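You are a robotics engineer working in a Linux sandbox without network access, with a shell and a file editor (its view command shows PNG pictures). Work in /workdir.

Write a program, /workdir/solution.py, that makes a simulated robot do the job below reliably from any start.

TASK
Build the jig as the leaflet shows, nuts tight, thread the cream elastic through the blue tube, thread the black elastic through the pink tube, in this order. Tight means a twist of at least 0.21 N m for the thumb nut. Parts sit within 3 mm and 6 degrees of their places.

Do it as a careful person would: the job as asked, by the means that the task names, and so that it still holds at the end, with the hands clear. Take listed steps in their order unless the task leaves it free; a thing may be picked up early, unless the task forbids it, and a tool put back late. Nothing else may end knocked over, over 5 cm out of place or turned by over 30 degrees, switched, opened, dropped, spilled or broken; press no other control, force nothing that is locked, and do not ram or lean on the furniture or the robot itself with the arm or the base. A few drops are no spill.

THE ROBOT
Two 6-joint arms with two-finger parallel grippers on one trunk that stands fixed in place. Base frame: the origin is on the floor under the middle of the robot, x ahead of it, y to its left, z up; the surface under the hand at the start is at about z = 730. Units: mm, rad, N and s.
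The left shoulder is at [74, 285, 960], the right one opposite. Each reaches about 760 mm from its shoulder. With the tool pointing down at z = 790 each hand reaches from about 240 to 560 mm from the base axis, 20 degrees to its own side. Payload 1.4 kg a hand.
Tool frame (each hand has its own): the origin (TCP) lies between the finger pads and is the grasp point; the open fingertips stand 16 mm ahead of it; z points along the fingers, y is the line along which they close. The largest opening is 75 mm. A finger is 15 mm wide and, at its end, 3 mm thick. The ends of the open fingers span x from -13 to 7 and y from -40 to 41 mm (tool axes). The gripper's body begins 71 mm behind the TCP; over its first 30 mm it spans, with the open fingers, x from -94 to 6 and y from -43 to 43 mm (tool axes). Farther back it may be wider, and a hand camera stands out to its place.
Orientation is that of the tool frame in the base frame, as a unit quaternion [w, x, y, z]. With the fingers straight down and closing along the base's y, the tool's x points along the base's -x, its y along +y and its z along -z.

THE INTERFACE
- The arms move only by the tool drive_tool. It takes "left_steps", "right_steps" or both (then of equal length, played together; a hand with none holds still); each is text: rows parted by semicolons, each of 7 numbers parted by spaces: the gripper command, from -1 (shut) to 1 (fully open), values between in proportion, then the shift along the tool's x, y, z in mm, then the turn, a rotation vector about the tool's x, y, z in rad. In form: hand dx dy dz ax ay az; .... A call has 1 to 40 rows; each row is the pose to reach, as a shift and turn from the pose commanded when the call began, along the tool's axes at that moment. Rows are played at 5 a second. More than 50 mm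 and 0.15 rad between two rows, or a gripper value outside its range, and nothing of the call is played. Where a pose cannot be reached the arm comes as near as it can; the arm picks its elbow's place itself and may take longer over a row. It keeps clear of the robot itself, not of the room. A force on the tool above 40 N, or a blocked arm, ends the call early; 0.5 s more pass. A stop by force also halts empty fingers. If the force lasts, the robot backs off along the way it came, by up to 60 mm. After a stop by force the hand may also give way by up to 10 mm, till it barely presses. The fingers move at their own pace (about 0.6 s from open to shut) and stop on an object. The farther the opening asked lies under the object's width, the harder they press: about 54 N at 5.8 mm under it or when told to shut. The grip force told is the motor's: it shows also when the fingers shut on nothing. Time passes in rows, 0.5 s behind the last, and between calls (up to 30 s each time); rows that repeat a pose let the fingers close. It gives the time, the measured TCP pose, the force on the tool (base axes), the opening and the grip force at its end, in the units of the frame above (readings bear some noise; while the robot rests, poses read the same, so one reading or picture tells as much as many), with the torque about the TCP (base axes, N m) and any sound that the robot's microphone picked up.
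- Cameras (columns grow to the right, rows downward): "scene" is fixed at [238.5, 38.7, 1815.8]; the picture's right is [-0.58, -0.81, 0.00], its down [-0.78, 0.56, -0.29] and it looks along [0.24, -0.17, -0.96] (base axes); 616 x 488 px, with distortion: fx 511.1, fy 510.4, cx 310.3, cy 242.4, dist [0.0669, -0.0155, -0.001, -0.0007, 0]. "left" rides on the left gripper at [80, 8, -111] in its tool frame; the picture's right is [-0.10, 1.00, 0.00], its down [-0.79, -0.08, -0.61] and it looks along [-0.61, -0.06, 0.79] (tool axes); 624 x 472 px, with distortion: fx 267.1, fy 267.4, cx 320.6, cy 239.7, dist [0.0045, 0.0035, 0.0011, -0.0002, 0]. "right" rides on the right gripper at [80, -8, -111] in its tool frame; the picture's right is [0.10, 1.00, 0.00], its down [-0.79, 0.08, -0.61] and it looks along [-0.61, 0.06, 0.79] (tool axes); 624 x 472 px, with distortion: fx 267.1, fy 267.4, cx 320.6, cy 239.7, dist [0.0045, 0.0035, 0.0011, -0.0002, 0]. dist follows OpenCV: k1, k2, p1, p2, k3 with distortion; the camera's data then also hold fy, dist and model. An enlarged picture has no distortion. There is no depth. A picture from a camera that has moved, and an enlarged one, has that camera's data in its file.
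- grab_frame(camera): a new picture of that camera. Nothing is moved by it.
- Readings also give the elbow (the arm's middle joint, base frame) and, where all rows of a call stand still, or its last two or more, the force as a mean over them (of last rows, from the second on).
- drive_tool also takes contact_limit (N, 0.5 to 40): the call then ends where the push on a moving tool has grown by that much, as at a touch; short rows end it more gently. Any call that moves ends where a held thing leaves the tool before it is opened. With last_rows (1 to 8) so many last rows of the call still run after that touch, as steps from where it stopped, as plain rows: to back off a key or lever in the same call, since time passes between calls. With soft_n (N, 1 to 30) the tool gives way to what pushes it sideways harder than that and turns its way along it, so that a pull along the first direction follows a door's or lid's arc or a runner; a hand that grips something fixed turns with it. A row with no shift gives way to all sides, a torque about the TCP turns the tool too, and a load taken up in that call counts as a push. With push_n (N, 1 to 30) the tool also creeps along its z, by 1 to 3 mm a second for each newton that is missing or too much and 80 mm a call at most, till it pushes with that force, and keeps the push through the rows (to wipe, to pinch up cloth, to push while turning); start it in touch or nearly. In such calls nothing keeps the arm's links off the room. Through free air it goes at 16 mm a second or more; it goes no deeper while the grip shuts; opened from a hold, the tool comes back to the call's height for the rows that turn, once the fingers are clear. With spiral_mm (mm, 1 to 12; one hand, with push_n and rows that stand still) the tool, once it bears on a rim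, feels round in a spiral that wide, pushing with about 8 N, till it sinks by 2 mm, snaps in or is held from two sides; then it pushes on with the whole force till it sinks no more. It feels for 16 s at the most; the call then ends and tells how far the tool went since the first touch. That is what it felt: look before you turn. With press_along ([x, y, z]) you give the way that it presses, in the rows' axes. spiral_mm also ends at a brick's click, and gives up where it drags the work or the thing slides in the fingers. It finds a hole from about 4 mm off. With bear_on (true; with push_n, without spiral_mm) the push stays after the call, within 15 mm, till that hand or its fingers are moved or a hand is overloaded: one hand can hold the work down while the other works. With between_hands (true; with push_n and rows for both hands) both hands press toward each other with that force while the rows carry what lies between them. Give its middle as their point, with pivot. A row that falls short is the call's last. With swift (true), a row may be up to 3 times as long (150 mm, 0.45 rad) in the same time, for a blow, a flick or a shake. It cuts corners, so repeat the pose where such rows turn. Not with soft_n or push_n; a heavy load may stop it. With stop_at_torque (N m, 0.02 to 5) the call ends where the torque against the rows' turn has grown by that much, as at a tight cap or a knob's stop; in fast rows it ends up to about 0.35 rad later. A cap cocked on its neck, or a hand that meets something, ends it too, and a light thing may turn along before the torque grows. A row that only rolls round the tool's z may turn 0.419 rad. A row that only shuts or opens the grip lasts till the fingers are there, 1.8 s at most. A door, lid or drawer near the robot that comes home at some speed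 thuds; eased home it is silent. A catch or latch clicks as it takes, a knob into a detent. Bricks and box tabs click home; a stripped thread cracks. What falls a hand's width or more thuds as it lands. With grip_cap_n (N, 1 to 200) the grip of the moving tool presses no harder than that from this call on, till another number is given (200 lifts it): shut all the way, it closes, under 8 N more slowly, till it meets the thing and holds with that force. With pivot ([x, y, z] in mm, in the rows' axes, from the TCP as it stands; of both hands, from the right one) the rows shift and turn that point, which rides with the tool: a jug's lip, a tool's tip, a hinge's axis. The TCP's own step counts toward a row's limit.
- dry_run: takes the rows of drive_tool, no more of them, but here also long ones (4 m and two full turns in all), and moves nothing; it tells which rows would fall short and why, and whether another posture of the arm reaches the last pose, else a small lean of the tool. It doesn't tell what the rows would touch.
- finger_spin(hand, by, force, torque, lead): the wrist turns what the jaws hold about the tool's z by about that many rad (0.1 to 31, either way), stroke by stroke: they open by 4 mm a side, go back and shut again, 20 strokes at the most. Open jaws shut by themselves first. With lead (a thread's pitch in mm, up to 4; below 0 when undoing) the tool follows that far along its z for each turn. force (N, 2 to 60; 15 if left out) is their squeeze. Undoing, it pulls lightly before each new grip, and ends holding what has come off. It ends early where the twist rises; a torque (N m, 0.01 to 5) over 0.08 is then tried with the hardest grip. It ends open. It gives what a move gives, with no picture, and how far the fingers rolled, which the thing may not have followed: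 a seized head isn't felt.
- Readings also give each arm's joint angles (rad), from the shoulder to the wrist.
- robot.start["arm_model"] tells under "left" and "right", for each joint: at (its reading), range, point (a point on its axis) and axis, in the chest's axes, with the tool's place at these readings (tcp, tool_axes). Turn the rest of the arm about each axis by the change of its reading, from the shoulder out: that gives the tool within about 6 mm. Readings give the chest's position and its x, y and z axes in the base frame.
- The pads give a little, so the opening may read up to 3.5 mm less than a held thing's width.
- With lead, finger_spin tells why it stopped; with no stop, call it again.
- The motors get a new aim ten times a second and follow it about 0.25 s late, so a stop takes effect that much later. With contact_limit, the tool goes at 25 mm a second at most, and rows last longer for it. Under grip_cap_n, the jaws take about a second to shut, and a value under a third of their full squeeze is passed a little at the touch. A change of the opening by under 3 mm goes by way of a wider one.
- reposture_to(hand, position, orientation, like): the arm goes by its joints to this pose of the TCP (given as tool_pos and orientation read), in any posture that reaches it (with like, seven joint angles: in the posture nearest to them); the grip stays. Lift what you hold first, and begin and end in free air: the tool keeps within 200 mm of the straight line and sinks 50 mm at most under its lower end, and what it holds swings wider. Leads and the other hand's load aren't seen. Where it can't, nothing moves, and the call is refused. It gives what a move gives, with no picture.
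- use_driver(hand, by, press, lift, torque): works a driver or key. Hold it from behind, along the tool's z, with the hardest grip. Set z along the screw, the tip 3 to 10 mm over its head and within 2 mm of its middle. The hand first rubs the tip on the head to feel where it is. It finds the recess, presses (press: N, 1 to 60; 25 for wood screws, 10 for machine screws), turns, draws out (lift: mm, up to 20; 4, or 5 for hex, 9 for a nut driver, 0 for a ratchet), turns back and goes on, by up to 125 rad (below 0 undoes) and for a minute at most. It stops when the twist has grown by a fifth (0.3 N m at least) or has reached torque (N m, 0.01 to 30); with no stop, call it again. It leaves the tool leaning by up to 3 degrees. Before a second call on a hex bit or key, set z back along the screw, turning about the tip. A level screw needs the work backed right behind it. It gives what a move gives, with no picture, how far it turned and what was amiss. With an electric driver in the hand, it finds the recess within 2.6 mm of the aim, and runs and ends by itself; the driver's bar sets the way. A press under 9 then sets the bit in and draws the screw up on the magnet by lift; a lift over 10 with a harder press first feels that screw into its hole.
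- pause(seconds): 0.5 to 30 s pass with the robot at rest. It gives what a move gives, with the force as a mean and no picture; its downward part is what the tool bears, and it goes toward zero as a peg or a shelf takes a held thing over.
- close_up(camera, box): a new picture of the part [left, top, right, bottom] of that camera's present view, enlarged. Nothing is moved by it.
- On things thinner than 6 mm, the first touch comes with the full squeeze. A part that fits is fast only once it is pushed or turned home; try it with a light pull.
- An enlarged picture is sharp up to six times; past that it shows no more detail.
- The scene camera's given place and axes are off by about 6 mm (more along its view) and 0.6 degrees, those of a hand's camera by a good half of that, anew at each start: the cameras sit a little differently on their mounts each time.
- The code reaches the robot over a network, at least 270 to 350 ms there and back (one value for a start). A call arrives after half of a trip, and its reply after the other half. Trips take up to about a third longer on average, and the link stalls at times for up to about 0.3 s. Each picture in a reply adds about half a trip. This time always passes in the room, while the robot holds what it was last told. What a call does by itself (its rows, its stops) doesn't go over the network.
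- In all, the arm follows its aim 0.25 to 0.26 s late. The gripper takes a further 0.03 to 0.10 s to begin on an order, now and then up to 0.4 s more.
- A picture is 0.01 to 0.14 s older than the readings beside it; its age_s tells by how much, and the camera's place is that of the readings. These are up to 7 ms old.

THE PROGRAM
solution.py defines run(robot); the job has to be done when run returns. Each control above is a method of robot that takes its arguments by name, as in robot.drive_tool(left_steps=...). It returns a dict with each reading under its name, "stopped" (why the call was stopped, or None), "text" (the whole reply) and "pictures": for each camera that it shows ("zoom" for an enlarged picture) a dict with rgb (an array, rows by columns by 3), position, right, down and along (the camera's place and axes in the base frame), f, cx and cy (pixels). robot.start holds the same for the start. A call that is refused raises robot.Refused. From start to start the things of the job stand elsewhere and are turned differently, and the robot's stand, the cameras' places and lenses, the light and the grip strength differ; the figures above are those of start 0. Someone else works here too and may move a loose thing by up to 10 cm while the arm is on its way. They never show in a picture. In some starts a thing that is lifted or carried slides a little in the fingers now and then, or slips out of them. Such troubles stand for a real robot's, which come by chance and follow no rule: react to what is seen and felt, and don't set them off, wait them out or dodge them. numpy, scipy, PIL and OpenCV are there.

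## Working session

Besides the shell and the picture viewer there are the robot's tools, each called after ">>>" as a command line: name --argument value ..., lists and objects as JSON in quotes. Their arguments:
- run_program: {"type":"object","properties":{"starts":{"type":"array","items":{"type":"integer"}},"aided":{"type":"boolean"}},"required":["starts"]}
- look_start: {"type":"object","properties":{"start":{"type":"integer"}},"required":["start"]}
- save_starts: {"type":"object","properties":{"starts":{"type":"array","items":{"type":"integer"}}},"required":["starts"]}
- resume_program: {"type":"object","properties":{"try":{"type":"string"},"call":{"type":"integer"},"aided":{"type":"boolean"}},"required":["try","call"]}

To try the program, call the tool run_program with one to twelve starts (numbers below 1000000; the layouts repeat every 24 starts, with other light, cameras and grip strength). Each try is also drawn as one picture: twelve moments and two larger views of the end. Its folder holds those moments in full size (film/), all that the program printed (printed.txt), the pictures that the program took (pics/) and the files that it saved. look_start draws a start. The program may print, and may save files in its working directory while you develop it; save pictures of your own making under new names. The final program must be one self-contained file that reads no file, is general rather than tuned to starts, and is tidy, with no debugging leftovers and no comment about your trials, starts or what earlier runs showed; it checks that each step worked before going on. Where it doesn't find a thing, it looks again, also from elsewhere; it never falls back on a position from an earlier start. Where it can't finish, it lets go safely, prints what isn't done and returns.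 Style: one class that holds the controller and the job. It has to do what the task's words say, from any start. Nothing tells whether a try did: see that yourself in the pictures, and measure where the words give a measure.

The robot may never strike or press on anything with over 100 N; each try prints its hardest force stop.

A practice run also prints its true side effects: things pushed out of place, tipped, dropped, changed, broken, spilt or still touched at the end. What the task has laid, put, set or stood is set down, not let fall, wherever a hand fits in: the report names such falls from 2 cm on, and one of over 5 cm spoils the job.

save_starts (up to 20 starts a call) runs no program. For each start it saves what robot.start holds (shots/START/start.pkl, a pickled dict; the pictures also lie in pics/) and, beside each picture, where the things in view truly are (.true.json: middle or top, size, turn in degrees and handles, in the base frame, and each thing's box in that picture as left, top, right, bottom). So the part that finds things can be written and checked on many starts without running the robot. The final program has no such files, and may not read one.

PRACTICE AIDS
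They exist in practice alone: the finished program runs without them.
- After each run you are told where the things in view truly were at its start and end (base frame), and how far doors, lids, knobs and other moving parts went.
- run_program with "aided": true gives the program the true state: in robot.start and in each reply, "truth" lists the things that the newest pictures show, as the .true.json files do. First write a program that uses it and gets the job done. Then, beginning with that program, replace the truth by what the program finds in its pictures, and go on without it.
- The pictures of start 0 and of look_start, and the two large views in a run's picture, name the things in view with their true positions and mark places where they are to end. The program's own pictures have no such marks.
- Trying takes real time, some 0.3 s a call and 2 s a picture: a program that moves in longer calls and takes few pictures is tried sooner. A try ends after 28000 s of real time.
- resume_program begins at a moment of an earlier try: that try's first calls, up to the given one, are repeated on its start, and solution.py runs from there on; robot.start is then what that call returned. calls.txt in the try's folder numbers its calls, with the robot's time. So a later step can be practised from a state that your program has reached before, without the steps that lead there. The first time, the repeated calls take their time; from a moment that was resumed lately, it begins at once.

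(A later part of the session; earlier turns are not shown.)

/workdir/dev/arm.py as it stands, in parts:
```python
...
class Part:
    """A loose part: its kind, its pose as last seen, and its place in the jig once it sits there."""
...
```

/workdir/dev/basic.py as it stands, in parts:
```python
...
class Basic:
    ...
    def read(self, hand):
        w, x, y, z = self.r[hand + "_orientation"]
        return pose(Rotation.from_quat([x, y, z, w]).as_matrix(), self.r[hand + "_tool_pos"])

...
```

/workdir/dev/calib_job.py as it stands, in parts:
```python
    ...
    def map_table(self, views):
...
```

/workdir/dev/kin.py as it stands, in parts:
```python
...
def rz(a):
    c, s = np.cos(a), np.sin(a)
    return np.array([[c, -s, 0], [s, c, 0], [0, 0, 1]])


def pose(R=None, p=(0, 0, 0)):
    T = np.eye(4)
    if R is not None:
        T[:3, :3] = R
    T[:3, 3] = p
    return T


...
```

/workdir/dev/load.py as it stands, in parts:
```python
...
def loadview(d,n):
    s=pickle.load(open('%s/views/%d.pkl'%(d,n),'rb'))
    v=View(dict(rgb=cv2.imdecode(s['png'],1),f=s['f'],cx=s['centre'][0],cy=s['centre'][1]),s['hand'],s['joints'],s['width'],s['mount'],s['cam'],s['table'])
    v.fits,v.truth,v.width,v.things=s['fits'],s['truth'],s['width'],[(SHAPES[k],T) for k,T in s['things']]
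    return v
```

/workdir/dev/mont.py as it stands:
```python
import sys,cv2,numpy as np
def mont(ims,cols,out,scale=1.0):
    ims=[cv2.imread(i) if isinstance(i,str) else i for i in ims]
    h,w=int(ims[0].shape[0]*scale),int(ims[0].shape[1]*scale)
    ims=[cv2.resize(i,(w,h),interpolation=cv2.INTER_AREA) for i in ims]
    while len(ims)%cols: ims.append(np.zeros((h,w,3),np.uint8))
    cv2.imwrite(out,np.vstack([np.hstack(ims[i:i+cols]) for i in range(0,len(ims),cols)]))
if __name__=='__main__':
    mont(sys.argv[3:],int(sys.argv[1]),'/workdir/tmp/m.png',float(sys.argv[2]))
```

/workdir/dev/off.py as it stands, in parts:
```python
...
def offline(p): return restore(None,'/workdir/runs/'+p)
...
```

>>> run_program --starts '[24,25,26,27,28,29,30,31,32,33,34,35]' --aided true

```text
start 24: the program ran to its end; ended at 1358 s after 550 calls; force stops 0; side effects: none; picture: runs/032_start24/film.png
truly, at the start (base frame, mm): jig base middle [534.0, -174.0, 782.0], turned -151.0 degrees; bunched blue tube middle [587.0, -451.0, 754.0], turned -43.0 degrees; guide pipe middle [247.0, -346.0, 774.0], turned -130.0 degrees; clamp bar middle [340.0, -414.0, 736.0], turned -99.0 degrees; bunched pink tube middle [327.0, -129.0, 754.0], turned -94.0 degrees; guide pipe middle [534.0, -318.0, 774.0], turned -155.0 degrees; clamp bar middle [311.0, -485.0, 736.0], turned 121.0 degrees; thumb nut middle [442.0, -593.0, 738.0], turned -88.0 degrees; thumb nut middle [408.0, -327.0, 738.0], turned 112.0 degrees; cream elastic middle [367.0, 186.0, 732.0]; blue tube top [587.0, -451.0, 754.0], turned -43.0 degrees; black elastic middle [459.0, 275.0, 731.0]; pink tube top [327.0, -129.0, 754.0], turned -94.0 degrees; bodkin middle [303.0, 64.0, 732.0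], turned -108.0 degrees; bodkin middle [461.0, 136.0, 732.0], turned -80.0 degrees
truly, at the end (base frame, mm): jig base middle [471.0, -113.0, 782.0], turned 95.0 degrees; bunched blue tube middle [515.0, -108.0, 787.0], turned 5.0 degrees; guide pipe middle [426.0, -115.0, 787.0], turned -175.0 degrees; clamp bar middle [467.0, -79.0, 805.0], turned -85.0 degrees; bunched pink tube middle [426.0, -115.0, 788.0], turned -175.0 degrees; guide pipe middle [515.0, -108.0, 787.0], turned -175.0 degrees; clamp bar middle [473.0, -147.0, 805.0], turned 94.0 degrees; thumb nut middle [473.0, -147.0, 819.0], turned 57.0 degrees; thumb nut middle [468.0, -79.0, 819.0], turned -93.0 degrees; cream elastic middle [515.0, -105.0, 763.0]; blue tube top [515.0, -108.0, 787.0], turned 5.0 degrees; black elastic middle [429.0, -111.0, 764.0]; pink tube top [426.0, -115.0, 788.0], turned -175.0 degrees; bodkin middle [442.0, -289.0, 745.0], turned -86.0 degrees; bodkin middle [531.0, -281.0, 741.0], turned -85.0 degrees

start 25: the program ran to its end; ended at 1406 s after 585 calls; force stops 0; side effects: none; picture: runs/032_start25/film.png
truly, at the start (base frame, mm): jig base middle [516.0, -152.0, 782.0], turned 83.0 degrees; bunched blue tube middle [399.0, -437.0, 754.0], turned 166.0 degrees; guide pipe middle [517.0, -313.0, 774.0], turned 157.0 degrees; clamp bar middle [705.0, -375.0, 736.0], turned -150.0 degrees; bunched pink tube middle [432.0, -343.0, 754.0], turned -30.0 degrees; guide pipe middle [417.0, -574.0, 774.0], turned -44.0 degrees; clamp bar middle [594.0, -488.0, 736.0], turned -68.0 degrees; thumb nut middle [682.0, -133.0, 738.0], turned 172.0 degrees; cream elastic middle [421.0, 253.0, 732.0]; blue tube top [399.0, -437.0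, 754.0], turned 166.0 degrees; black elastic middle [600.0, 189.0, 732.0]; pink tube top [432.0, -343.0, 754.0], turned -30.0 degrees; bodkin middle [410.0, 115.0, 732.0], turned -85.0 degrees; bodkin middle [559.0, 56.0, 732.0], turned -98.0 degrees
truly, at the end (base frame, mm): jig base middle [431.0, -122.0, 782.0], turned 95.0 degrees; bunched blue tube middle [476.0, -117.0, 788.0], turned 5.0 degrees; guide pipe middle [476.0, -118.0, 787.0], turned -175.0 degrees; clamp bar middle [434.0, -157.0, 805.0], turned -85.0 degrees; bunched pink tube middle [387.0, -124.0, 788.0], turned 5.0 degrees; guide pipe middle [387.0, -125.0, 787.0], turned 5.0 degrees; clamp bar middle [430.0, -89.0, 805.0], turned -86.0 degrees; thumb nut middle [434.0, -156.0, 819.0], turned 49.0 degrees; thumb nut middle [429.0, -88.0, 819.0], turned -111.0 degrees; cream elastic middle [479.0, -114.0, 763.0]; blue tube top [476.0, -117.0, 788.0], turned 5.0 degrees; black elastic middle [391.0, -120.0, 764.0]; pink tube top [387.0, -124.0, 788.0], turned 5.0 degrees; bodkin middle [404.0, -296.0, 741.0], turned -86.0 degrees; bodkin middle [492.0, -289.0, 739.0], turned -86.0 degrees

start 26: the program ran to its end; ended at 1449 s after 606 calls; force stops 0; side effects: none; picture: runs/032_start26/film.png
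truly, at the start (base frame, mm): jig base middle [571.0, -138.0, 782.0], turned 11.0 degrees; bunched blue tube middle [548.0, -446.0, 754.0], turned -93.0 degrees; guide pipe middle [348.0, -274.0, 774.0], turned 97.0 degrees; clamp bar middle [386.0, -441.0, 736.0], turned -171.0 degrees; bunched pink tube middle [555.0, -328.0, 754.0], turned 9.0 degrees; guide pipe middle [470.0, -403.0, 774.0], turned 106.0 degrees; clamp bar middle [442.0, -289.0, 736.0], turned 127.0 degrees; thumb nut middle [323.0, -65.0, 738.0], turned 99.0 degrees; thumb nut middle [371.0, -594.0, 738.0], turned 152.0 degrees; cream elastic middle [427.0, 233.0, 730.0]; blue tube top [548.0, -446.0, 754.0], turned -93.0 degrees; black elastic middle [484.0, 213.0, 732.0]; pink tube top [555.0, -328.0, 754.0], turned 9.0 degrees; bodkin middle [372.0, 106.0, 732.0], turned -104.0 degrees; bodkin middle [474.0, 75.0, 743.0], turned -85.0 degrees; kettle base middle [-132.0, -770.0, 871.0], turned 180.0 degrees
truly, at the end (base frame, mm): jig base middle [451.0, -158.0, 782.0], turned 95.0 degrees; bunched blue tube middle [496.0, -151.0, 788.0], turned -175.0 degrees; guide pipe middle [496.0, -152.0, 787.0], turned 6.0 degrees; clamp bar middle [447.0, -124.0, 805.0], turned -84.0 degrees; bunched pink tube middle [407.0, -161.0, 788.0], turned 5.0 degrees; guide pipe middle [406.0, -161.0, 787.0], turned -175.0 degrees; clamp bar middle [454.0, -193.0, 805.0], turned 96.0 degrees; thumb nut middle [448.0, -123.0, 819.0], turned -147.0 degrees; thumb nut middle [454.0, -192.0, 819.0], turned 8.0 degrees; cream elastic middle [497.0, -150.0, 764.0]; blue tube top [496.0, -151.0, 788.0], turned -175.0 degrees; black elastic middle [411.0, -157.0, 763.0]; pink tube top [407.0, -161.0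, 788.0], turned 5.0 degrees; bodkin middle [425.0, -332.0, 740.0], turned -85.0 degrees; bodkin middle [513.0, -326.0, 740.0], turned -84.0 degrees

start 27: the program ran to its end; ended at 1443 s after 581 calls; force stops 0; side effects: none; picture: runs/032_start27/film.png
truly, at the start (base frame, mm): jig base middle [548.0, -140.0, 782.0], turned -90.0 degrees; bunched blue tube middle [362.0, -124.0, 754.0], turned -165.0 degrees; guide pipe middle [664.0, -516.0, 774.0], turned -163.0 degrees; clamp bar middle [538.0, -296.0, 736.0], turned -80.0 degrees; bunched pink tube middle [374.0, -339.0, 754.0], turned 128.0 degrees; guide pipe middle [342.0, -444.0, 774.0], turned 17.0 degrees; clamp bar middle [379.0, -566.0, 736.0], turned -37.0 degrees; thumb nut middle [683.0, -263.0, 738.0], turned -35.0 degrees; thumb nut middle [350.0, -261.0, 738.0], turned 105.0 degrees; cream elastic middle [431.0, 220.0, 732.0]; blue tube top [362.0, -124.0, 754.0], turned -165.0 degrees; black elastic middle [536.0, 233.0, 732.0]; pink tube top [374.0, -339.0, 754.0], turned 128.0 degrees; bodkin middle [395.0, 86.0, 732.0], turned -95.0 degrees; bodkin middle [590.0, 106.0, 732.0], turned -57.0 degrees
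truly, at the end (base frame, mm): jig base middle [399.0, -206.0, 782.0], turned -83.0 degrees; bunched blue tube middle [355.0, -213.0, 788.0], turned -173.0 degrees; guide pipe middle [444.0, -201.0, 787.0], turned -173.0 degrees; clamp bar middle [395.0, -172.0, 805.0], turned -83.0 degrees; bunched pink tube middle [444.0, -202.0, 788.0], turned -173.0 degrees; guide pipe middle [355.0, -212.0, 787.0], turned -173.0 degrees; clamp bar middle [403.0, -240.0, 805.0], turned 97.0 degrees; thumb nut middle [395.0, -171.0, 819.0], turned -170.0 degrees; thumb nut middle [404.0, -240.0, 819.0], turned -172.0 degrees; cream elastic middle [359.0, -208.0, 763.0]; blue tube top [355.0, -213.0, 788.0], turned -173.0 degrees; black elastic middle [448.0, -196.0, 763.0]; pink tube top [444.0, -202.0, 788.0], turned -173.0 degrees; bodkin middle [380.0, -382.0, 741.0], turned -83.0 degrees; bodkin middle [469.0, -372.0, 742.0], turned -83.0 degrees

start 28: the program ran to its end; ended at 1594 s after 653 calls; force stops 0; side effects: none; picture: runs/032_start28/film.png
truly, at the start (base frame, mm): jig base middle [542.0, -175.0, 782.0], turned -105.0 degrees; bunched blue tube middle [299.0, -341.0, 754.0], turned -57.0 degrees; guide pipe middle [446.0, -338.0, 774.0], turned -127.0 degrees; clamp bar middle [277.0, -170.0, 736.0], turned 169.0 degrees; bunched pink tube middle [351.0, -594.0, 754.0], turned -79.0 degrees; guide pipe middle [272.0, -268.0, 774.0], turned -5.0 degrees; clamp bar middle [565.0, -412.0, 736.0], turned 90.0 degrees; thumb nut middle [710.0, -283.0, 738.0], turned 94.0 degrees; thumb nut middle [377.0, -87.0, 738.0], turned 161.0 degrees; cream elastic middle [347.0, 293.0, 726.0]; blue tube top [299.0, -341.0, 754.0], turned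 -57.0 degrees; black elastic middle [519.0, 235.0, 732.0]; pink tube top [351.0, -594.0, 754.0], turned -79.0 degrees; bodkin middle [334.0, 157.0, 740.0], turned -87.0 degrees; bodkin middle [491.0, 99.0, 732.0], turned -92.0 degrees
truly, at the end (base frame, mm): jig base middle [407.0, -113.0, 782.0], turned 97.0 degrees; bunched blue tube middle [451.0, -105.0, 787.0], turned -173.0 degrees; guide pipe middle [451.0, -106.0, 787.0], turned 7.0 degrees; clamp bar middle [402.0, -79.0, 805.0], turned 97.0 degrees; bunched pink tube middle [362.0, -117.0, 788.0], turned 7.0 degrees; guide pipe middle [362.0, -119.0, 787.0], turned -173.0 degrees; clamp bar middle [411.0, -148.0, 805.0], turned 97.0 degrees; thumb nut middle [411.0, -147.0, 819.0], turned 30.0 degrees; thumb nut middle [403.0, -78.0, 819.0], turned 43.0 degrees; cream elastic middle [454.0, -100.0, 764.0]; blue tube top [451.0, -105.0, 787.0], turned -173.0 degrees; black elastic middle [368.0, -114.0, 764.0]; pink tube top [362.0, -117.0, 788.0], turned 7.0 degrees; bodkin middle [388.0, -288.0, 742.0], turned -83.0 degrees; bodkin middle [476.0, -276.0, 744.0], turned -83.0 degrees

start 29: the program ran to its end; ended at 1261 s after 535 calls; force stops 0; side effects: none; picture: runs/032_start29/film.png
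truly, at the start (base frame, mm): jig base middle [427.0, -220.0, 782.0], turned -75.0 degrees; bunched blue tube middle [574.0, -617.0, 754.0], turned -112.0 degrees; guide pipe middle [694.0, -333.0, 774.0], turned 129.0 degrees; clamp bar middle [398.0, -519.0, 736.0], turned -59.0 degrees; bunched pink tube middle [691.0, -495.0, 754.0], turned 137.0 degrees; guide pipe middle [468.0, -360.0, 774.0], turned 56.0 degrees; clamp bar middle [271.0, -274.0, 736.0], turned -1.0 degrees; thumb nut middle [309.0, -404.0, 738.0], turned -157.0 degrees; thumb nut middle [365.0, -403.0, 738.0], turned 163.0 degrees; cream elastic middle [385.0, 184.0, 732.0]; blue tube top [574.0, -617.0, 754.0], turned -112.0 degrees; black elastic middle [514.0, 168.0, 732.0]; pink tube top [691.0, -495.0, 754.0], turned 137.0 degrees; bodkin middle [367.0, 47.0, 732.0], turned -88.0 degrees; bodkin middle [501.0, 30.0, 732.0], turned -88.0 degrees
truly, at the end (base frame, mm): jig base middle [426.0, -221.0, 782.0], turned -75.0 degrees; bunched blue tube middle [382.0, -234.0, 788.0], turned 15.0 degrees; guide pipe middle [470.0, -210.0, 787.0], turned -165.0 degrees; clamp bar middle [418.0, -188.0, 805.0], turned -75.0 degrees; bunched pink tube middle [471.0, -211.0, 788.0], turned 15.0 degrees; guide pipe middle [383.0, -233.0, 787.0], turned 15.0 degrees; clamp bar middle [436.0, -253.0, 805.0], turned -75.0 degrees; thumb nut middle [435.0, -254.0, 819.0], turned 40.0 degrees; thumb nut middle [417.0, -187.0, 819.0], turned -18.0 degrees; cream elastic middle [386.0, -228.0, 763.0]; blue tube top [382.0, -234.0, 788.0], turned 15.0 degrees; black elastic middle [473.0, -207.0, 763.0]; pink tube top [471.0, -211.0, 788.0], turned 15.0 degrees; bodkin middle [429.0, -398.0,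 742.0], turned -75.0 degrees; bodkin middle [514.0, -370.0, 732.0], turned -75.0 degrees

start 30: the program ran to its end; ended at 1385 s after 573 calls; force stops 0; side effects: none; picture: runs/032_start30/film.png
truly, at the start (base frame, mm): jig base middle [513.0, -216.0, 782.0], turned -84.0 degrees; bunched blue tube middle [448.0, -480.0, 754.0], turned 27.0 degrees; guide pipe middle [393.0, -257.0, 774.0], turned -134.0 degrees; clamp bar middle [507.0, -582.0, 736.0], turned -43.0 degrees; bunched pink tube middle [662.0, -80.0, 754.0], turned -106.0 degrees; guide pipe middle [384.0, -570.0, 774.0], turned -111.0 degrees; clamp bar middle [651.0, -371.0, 736.0], turned 164.0 degrees; thumb nut middle [427.0, -332.0, 738.0], turned -29.0 degrees; thumb nut middle [650.0, -265.0, 738.0], turned -32.0 degrees; cream elastic middle [576.0, 260.0, 663.0]; blue tube top [448.0, -480.0, 754.0], turned 27.0 degrees; black elastic middle [547.0, 167.0, 733.0]; pink tube top [662.0, -80.0, 754.0], turned -106.0 degrees; bodkin middle [529.0, 30.0, 744.0], turned -88.0 degrees; bodkin middle [566.0, 134.0, 735.0], turned -93.0 degrees
truly, at the end (base frame, mm): jig base middle [396.0, -215.0, 782.0], turned -81.0 degrees; bunched blue tube middle [352.0, -223.0, 787.0], turned 9.0 degrees; guide pipe middle [352.0, -223.0, 787.0], turned 9.0 degrees; clamp bar middle [401.0, -249.0, 805.0], turned 99.0 degrees; bunched pink tube middle [441.0, -210.0, 787.0], turned -171.0 degrees; guide pipe middle [441.0, -209.0, 787.0], turned 9.0 degrees; clamp bar middle [392.0, -181.0, 805.0], turned 99.0 degrees; thumb nut middle [402.0, -249.0, 819.0], turned 166.0 degrees; thumb nut middle [391.0, -181.0, 819.0], turned -169.0 degrees; cream elastic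 middle [357.0, -215.0, 764.0]; blue tube top [352.0, -223.0, 787.0], turned 9.0 degrees; black elastic middle [446.0, -200.0, 764.0]; pink tube top [441.0, -210.0, 787.0], turned -171.0 degrees; bodkin middle [383.0, -389.0, 742.0], turned -81.0 degrees; bodkin middle [471.0, -378.0, 746.0], turned -81.0 degrees

start 31: the program ran to its end; ended at 1358 s after 555 calls; force stops 0; side effects: none; picture: runs/032_start31/film.png
truly, at the start (base frame, mm): jig base middle [510.0, -168.0, 782.0], turned -173.0 degrees; bunched blue tube middle [330.0, -195.0, 754.0], turned -97.0 degrees; guide pipe middle [292.0, -472.0, 774.0], turned -46.0 degrees; clamp bar middle [642.0, -302.0, 736.0], turned 159.0 degrees; bunched pink tube middle [626.0, -422.0, 754.0], turned 118.0 degrees; guide pipe middle [579.0, -303.0, 774.0], turned -127.0 degrees; clamp bar middle [353.0, -554.0, 736.0], turned 73.0 degrees; thumb nut middle [451.0, -420.0, 738.0], turned -67.0 degrees; thumb nut middle [697.0, -421.0, 738.0], turned 165.0 degrees; cream elastic middle [397.0, 180.0, 732.0]; blue tube top [330.0, -195.0, 754.0], turned -97.0 degrees; black elastic middle [595.0, 190.0, 732.0]; pink tube top [626.0, -422.0, 754.0], turned 118.0 degrees; bodkin middle [347.0, 51.0, 732.0], turned -101.0 degrees; bodkin middle [532.0, 67.0, 732.0], turned -108.0 degrees
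truly, at the end (base frame, mm): jig base middle [408.0, -173.0, 782.0], turned 97.0 degrees; bunched blue tube middle [452.0, -166.0, 788.0], turned -172.0 degrees; guide pipe middle [453.0, -166.0, 787.0], turned 7.0 degrees; clamp bar middle [412.0, -208.0, 805.0], turned 97.0 degrees; bunched pink tube middle [363.0, -177.0, 788.0], turned 7.0 degrees; guide pipe middle [364.0, -179.0, 787.0], turned 7.0 degrees; clamp bar middle [404.0, -139.0, 805.0], turned 97.0 degrees; thumb nut middle [404.0, -139.0, 819.0], turned 98.0 degrees; thumb nut middle [413.0, -207.0, 819.0], turned 91.0 degrees; cream elastic middle [455.0, -165.0, 763.0]; blue tube top [452.0, -166.0, 788.0], turned -172.0 degrees; black elastic middle [368.0, -176.0, 764.0]; pink tube top [363.0, -177.0, 788.0], turned 7.0 degrees; bodkin middle [393.0, -350.0, 741.0], turned -82.0 degrees; bodkin middle [477.0, -338.0, 740.0], turned -81.0 degrees

start 32: the program ran to its end; ended at 2500 s after 1056 calls; force stops 0; side effects: none; picture: runs/032_start32/film.png
truly, at the start (base frame, mm): jig base middle [614.0, -125.0, 782.0], turned -104.0 degrees; bunched blue tube middle [437.0, -118.0, 754.0], turned 146.0 degrees; guide pipe middle [628.0, -408.0, 774.0], turned 103.0 degrees; clamp bar middle [582.0, -588.0, 736.0], turned 117.0 degrees; bunched pink tube middle [441.0, -300.0, 754.0], turned -121.0 degrees; guide pipe middle [367.0, -331.0, 774.0], turned 112.0 degrees; clamp bar middle [413.0, -497.0, 736.0], turned 120.0 degrees; thumb nut middle [529.0, -474.0, 738.0], turned 167.0 degrees; thumb nut middle [506.0, -404.0, 738.0], turned 148.0 degrees; cream elastic middle [478.0, 211.0, 732.0]; blue tube top [437.0, -118.0, 754.0], turned 146.0 degrees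; black elastic middle [649.0, 171.0, 732.0]; pink tube top [441.0, -300.0, 754.0], turned -121.0 degrees; bodkin middle [410.0, 90.0, 732.0], turned -110.0 degrees; bodkin middle [583.0, 49.0, 732.0], turned -109.0 degrees
truly, at the end (base frame, mm): jig base middle [398.0, -181.0, 782.0], turned -74.0 degrees; bunched blue tube middle [355.0, -195.0, 788.0], turned -164.0 degrees; guide pipe middle [441.0, -169.0, 787.0], turned -163.0 degrees; clamp bar middle [388.0, -149.0, 805.0], turned 107.0 degrees; bunched pink tube middle [441.0, -170.0, 788.0], turned -163.0 degrees; guide pipe middle [355.0, -195.0, 787.0], turned -164.0 degrees; clamp bar middle [407.0, -215.0, 805.0], turned 107.0 degrees; thumb nut middle [388.0, -148.0, 819.0], turned -51.0 degrees; thumb nut middle [408.0, -214.0, 819.0], turned -87.0 degrees; cream elastic middle [359.0, -188.0, 764.0]; blue tube top [355.0, -195.0, 788.0], turned -164.0 degrees; black elastic middle [615.0, 168.0, 733.0]; pink tube top [441.0, -170.0, 788.0], turned -163.0 degrees; bodkin middle [539.0, 49.0, 744.0], turned -99.0 degrees; bodkin middle [405.0, -358.0, 743.0], turned -74.0 degrees; leaflet middle [858.0, -93.0, 863.0], turned -92.0 degrees

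start 33: the program ran to its end; ended at 1803 s after 763 calls; force stops 0; side effects: none; picture: runs/032_start33/film.png
truly, at the start (base frame, mm): jig base middle [541.0, -177.0, 782.0], turned 92.0 degrees; bunched blue tube middle [586.0, -386.0, 754.0], turned 31.0 degrees; guide pipe middle [621.0, -288.0, 774.0], turned 103.0 degrees; clamp bar middle [389.0, -423.0, 736.0], turned -167.0 degrees; bunched pink tube middle [365.0, -208.0, 754.0], turned -152.0 degrees; guide pipe middle [436.0, -277.0, 774.0], turned -64.0 degrees; clamp bar middle [619.0, -501.0, 736.0], turned 108.0 degrees; thumb nut middle [534.0, -304.0, 738.0], turned -19.0 degrees; thumb nut middle [390.0, -144.0, 738.0], turned 98.0 degrees; cream elastic middle [432.0, 257.0, 732.0]; blue tube top [586.0, -386.0, 754.0], turned 31.0 degrees; black elastic middle [533.0, 224.0, 732.0]; pink tube top [365.0, -208.0, 754.0], turned -152.0 degrees; bodkin middle [434.0, 119.0, 743.0], turned -80.0 degrees; bodkin middle [565.0, 88.0, 732.0], turned -68.0 degrees; kettle lid middle [-86.0, -721.0, 1075.0], turned to -0.0 degrees (shut 0.0, open 82.0)
truly, at the end (base frame, mm): jig base middle [432.0, -133.0, 782.0], turned 95.0 degrees; bunched blue tube middle [477.0, -128.0, 788.0], turned -175.0 degrees; guide pipe middle [387.0, -136.0, 787.0], turned 5.0 degrees; clamp bar middle [428.0, -99.0, 805.0], turned 95.0 degrees; bunched pink tube middle [387.0, -135.0, 788.0], turned -175.0 degrees; guide pipe middle [477.0, -128.0, 787.0], turned -175.0 degrees; clamp bar middle [436.0, -167.0, 805.0], turned 95.0 degrees; thumb nut middle [435.0, -168.0, 819.0], turned 154.0 degrees; thumb nut middle [429.0, -99.0, 819.0], turned -172.0 degrees; cream elastic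 middle [479.0, -128.0, 762.0]; blue tube top [477.0, -128.0, 788.0], turned -175.0 degrees; black elastic middle [391.0, -132.0, 763.0]; pink tube top [387.0, -135.0, 788.0], turned -175.0 degrees; bodkin middle [403.0, -307.0, 739.0], turned -85.0 degrees; bodkin middle [493.0, -299.0, 732.0], turned -86.0 degrees
truly, parts that move: kettle lid turns from 0 (shut) to 82 (open) degrees: -0 at the start, -0 to -0 on the way, -0 at the end

start 34: the program ran to its end; ended at 1227 s after 516 calls; force stops 0; side effects: none; picture: runs/032_start34/film.png
truly, at the start (base frame, mm): jig base middle [551.0, -114.0, 782.0], turned 78.0 degrees; bunched blue tube middle [491.0, -453.0, 754.0], turned 104.0 degrees; guide pipe middle [403.0, -605.0, 774.0], turned 127.0 degrees; clamp bar middle [351.0, -500.0, 736.0], turned 85.0 degrees; bunched pink tube middle [513.0, -273.0, 754.0], turned -165.0 degrees; guide pipe middle [612.0, -376.0, 774.0], turned -75.0 degrees; clamp bar middle [598.0, -539.0, 736.0], turned 74.0 degrees; thumb nut middle [387.0, -393.0, 738.0], turned -93.0 degrees; thumb nut middle [374.0, -273.0, 738.0], turned -43.0 degrees; cream elastic middle [406.0, 227.0, 732.0]; blue tube top [491.0, -453.0, 754.0], turned 104.0 degrees; black elastic middle [462.0, 290.0, 728.0]; pink tube top [513.0, -273.0, 754.0], turned -165.0 degrees; bodkin middle [358.0, 96.0, 732.0], turned -100.0 degrees; bodkin middle [471.0, 153.0, 740.0], turned -78.0 degrees; kettle lid middle [-136.0, -720.0, 1075.0], turned to -0.0 degrees (shut 0.0, open 82.0)
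truly, at the end (base frame, mm): jig base middle [441.0, -130.0, 782.0], turned 95.0 degrees; bunched blue tube middle [486.0, -125.0, 788.0], turned 5.0 degrees; guide pipe middle [486.0, -125.0, 787.0], turned -175.0 degrees; clamp bar middle [438.0, -96.0, 805.0], turned 95.0 degrees; bunched pink tube middle [396.0, -132.0, 787.0], turned 5.0 degrees; guide pipe middle [396.0, -133.0, 787.0], turned -175.0 degrees; clamp bar middle [444.0, -165.0, 805.0], turned 94.0 degrees; thumb nut middle [444.0, -164.0, 819.0], turned 109.0 degrees; thumb nut middle [439.0, -96.0, 819.0], turned 145.0 degrees; cream elastic middle [488.0, -121.0, 764.0]; blue tube top [486.0, -125.0, 788.0], turned 5.0 degrees; black elastic middle [399.0, -128.0, 763.0]; pink tube top [396.0, -132.0, 787.0], turned 5.0 degrees; bodkin middle [409.0, -305.0, 741.0], turned -85.0 degrees; bodkin middle [502.0, -298.0, 741.0], turned -85.0 degrees
truly, parts that move: kettle lid turns from 0 (shut) to 82 (open) degrees: -0 at the start, -0 to -0 on the way, -0 at the end

start 35: the program ran to its end; ended at 1457 s after 615 calls; force stops 0; side effects: none; picture: runs/032_start35/film.png
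truly, at the start (base frame, mm): jig base middle [512.0, -167.0, 782.0], turned -169.0 degrees; bunched blue tube middle [527.0, -422.0, 754.0], turned 18.0 degrees; guide pipe middle [687.0, -293.0, 774.0], turned -178.0 degrees; clamp bar middle [378.0, -515.0, 736.0], turned 29.0 degrees; bunched pink tube middle [381.0, -331.0, 754.0], turned -156.0 degrees; guide pipe middle [609.0, -337.0, 774.0], turned 39.0 degrees; clamp bar middle [652.0, -423.0, 736.0], turned -89.0 degrees; thumb nut middle [547.0, -306.0, 738.0], turned -62.0 degrees; thumb nut middle [487.0, -522.0, 738.0], turned 126.0 degrees; cream elastic middle [451.0, 217.0, 733.0]; blue tube top [527.0, -422.0, 754.0], turned 18.0 degrees; black elastic middle [605.0, 254.0, 732.0]; pink tube top [381.0, -331.0, 754.0], turned -156.0 degrees; bodkin middle [436.0, 80.0, 744.0], turned -87.0 degrees; bodkin middle [553.0, 127.0, 732.0], turned -97.0 degrees
truly, at the end (base frame, mm): jig base middle [433.0, -138.0, 782.0], turned 96.0 degrees; bunched blue tube middle [478.0, -135.0, 787.0], turned 6.0 degrees; guide pipe middle [388.0, -143.0, 787.0], turned -174.0 degrees; clamp bar middle [428.0, -104.0, 805.0], turned 97.0 degrees; bunched pink tube middle [388.0, -141.0, 788.0], turned -174.0 degrees; guide pipe middle [478.0, -133.0, 787.0], turned 6.0 degrees; clamp bar middle [437.0, -172.0, 805.0], turned -83.0 degrees; thumb nut middle [429.0, -103.0, 819.0], turned 56.0 degrees; thumb nut middle [437.0, -172.0, 819.0], turned -77.0 degrees; cream elastic middle [481.0, -132.0, 762.0]; blue tube top [478.0, -135.0, 787.0], turned 6.0 degrees; black elastic middle [393.0, -137.0, 764.0]; pink tube top [388.0, -141.0, 788.0], turned -174.0 degrees; bodkin middle [412.0, -312.0, 744.0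], turned -84.0 degrees; bodkin middle [501.0, -300.0, 732.0], turned -83.0 degrees
```

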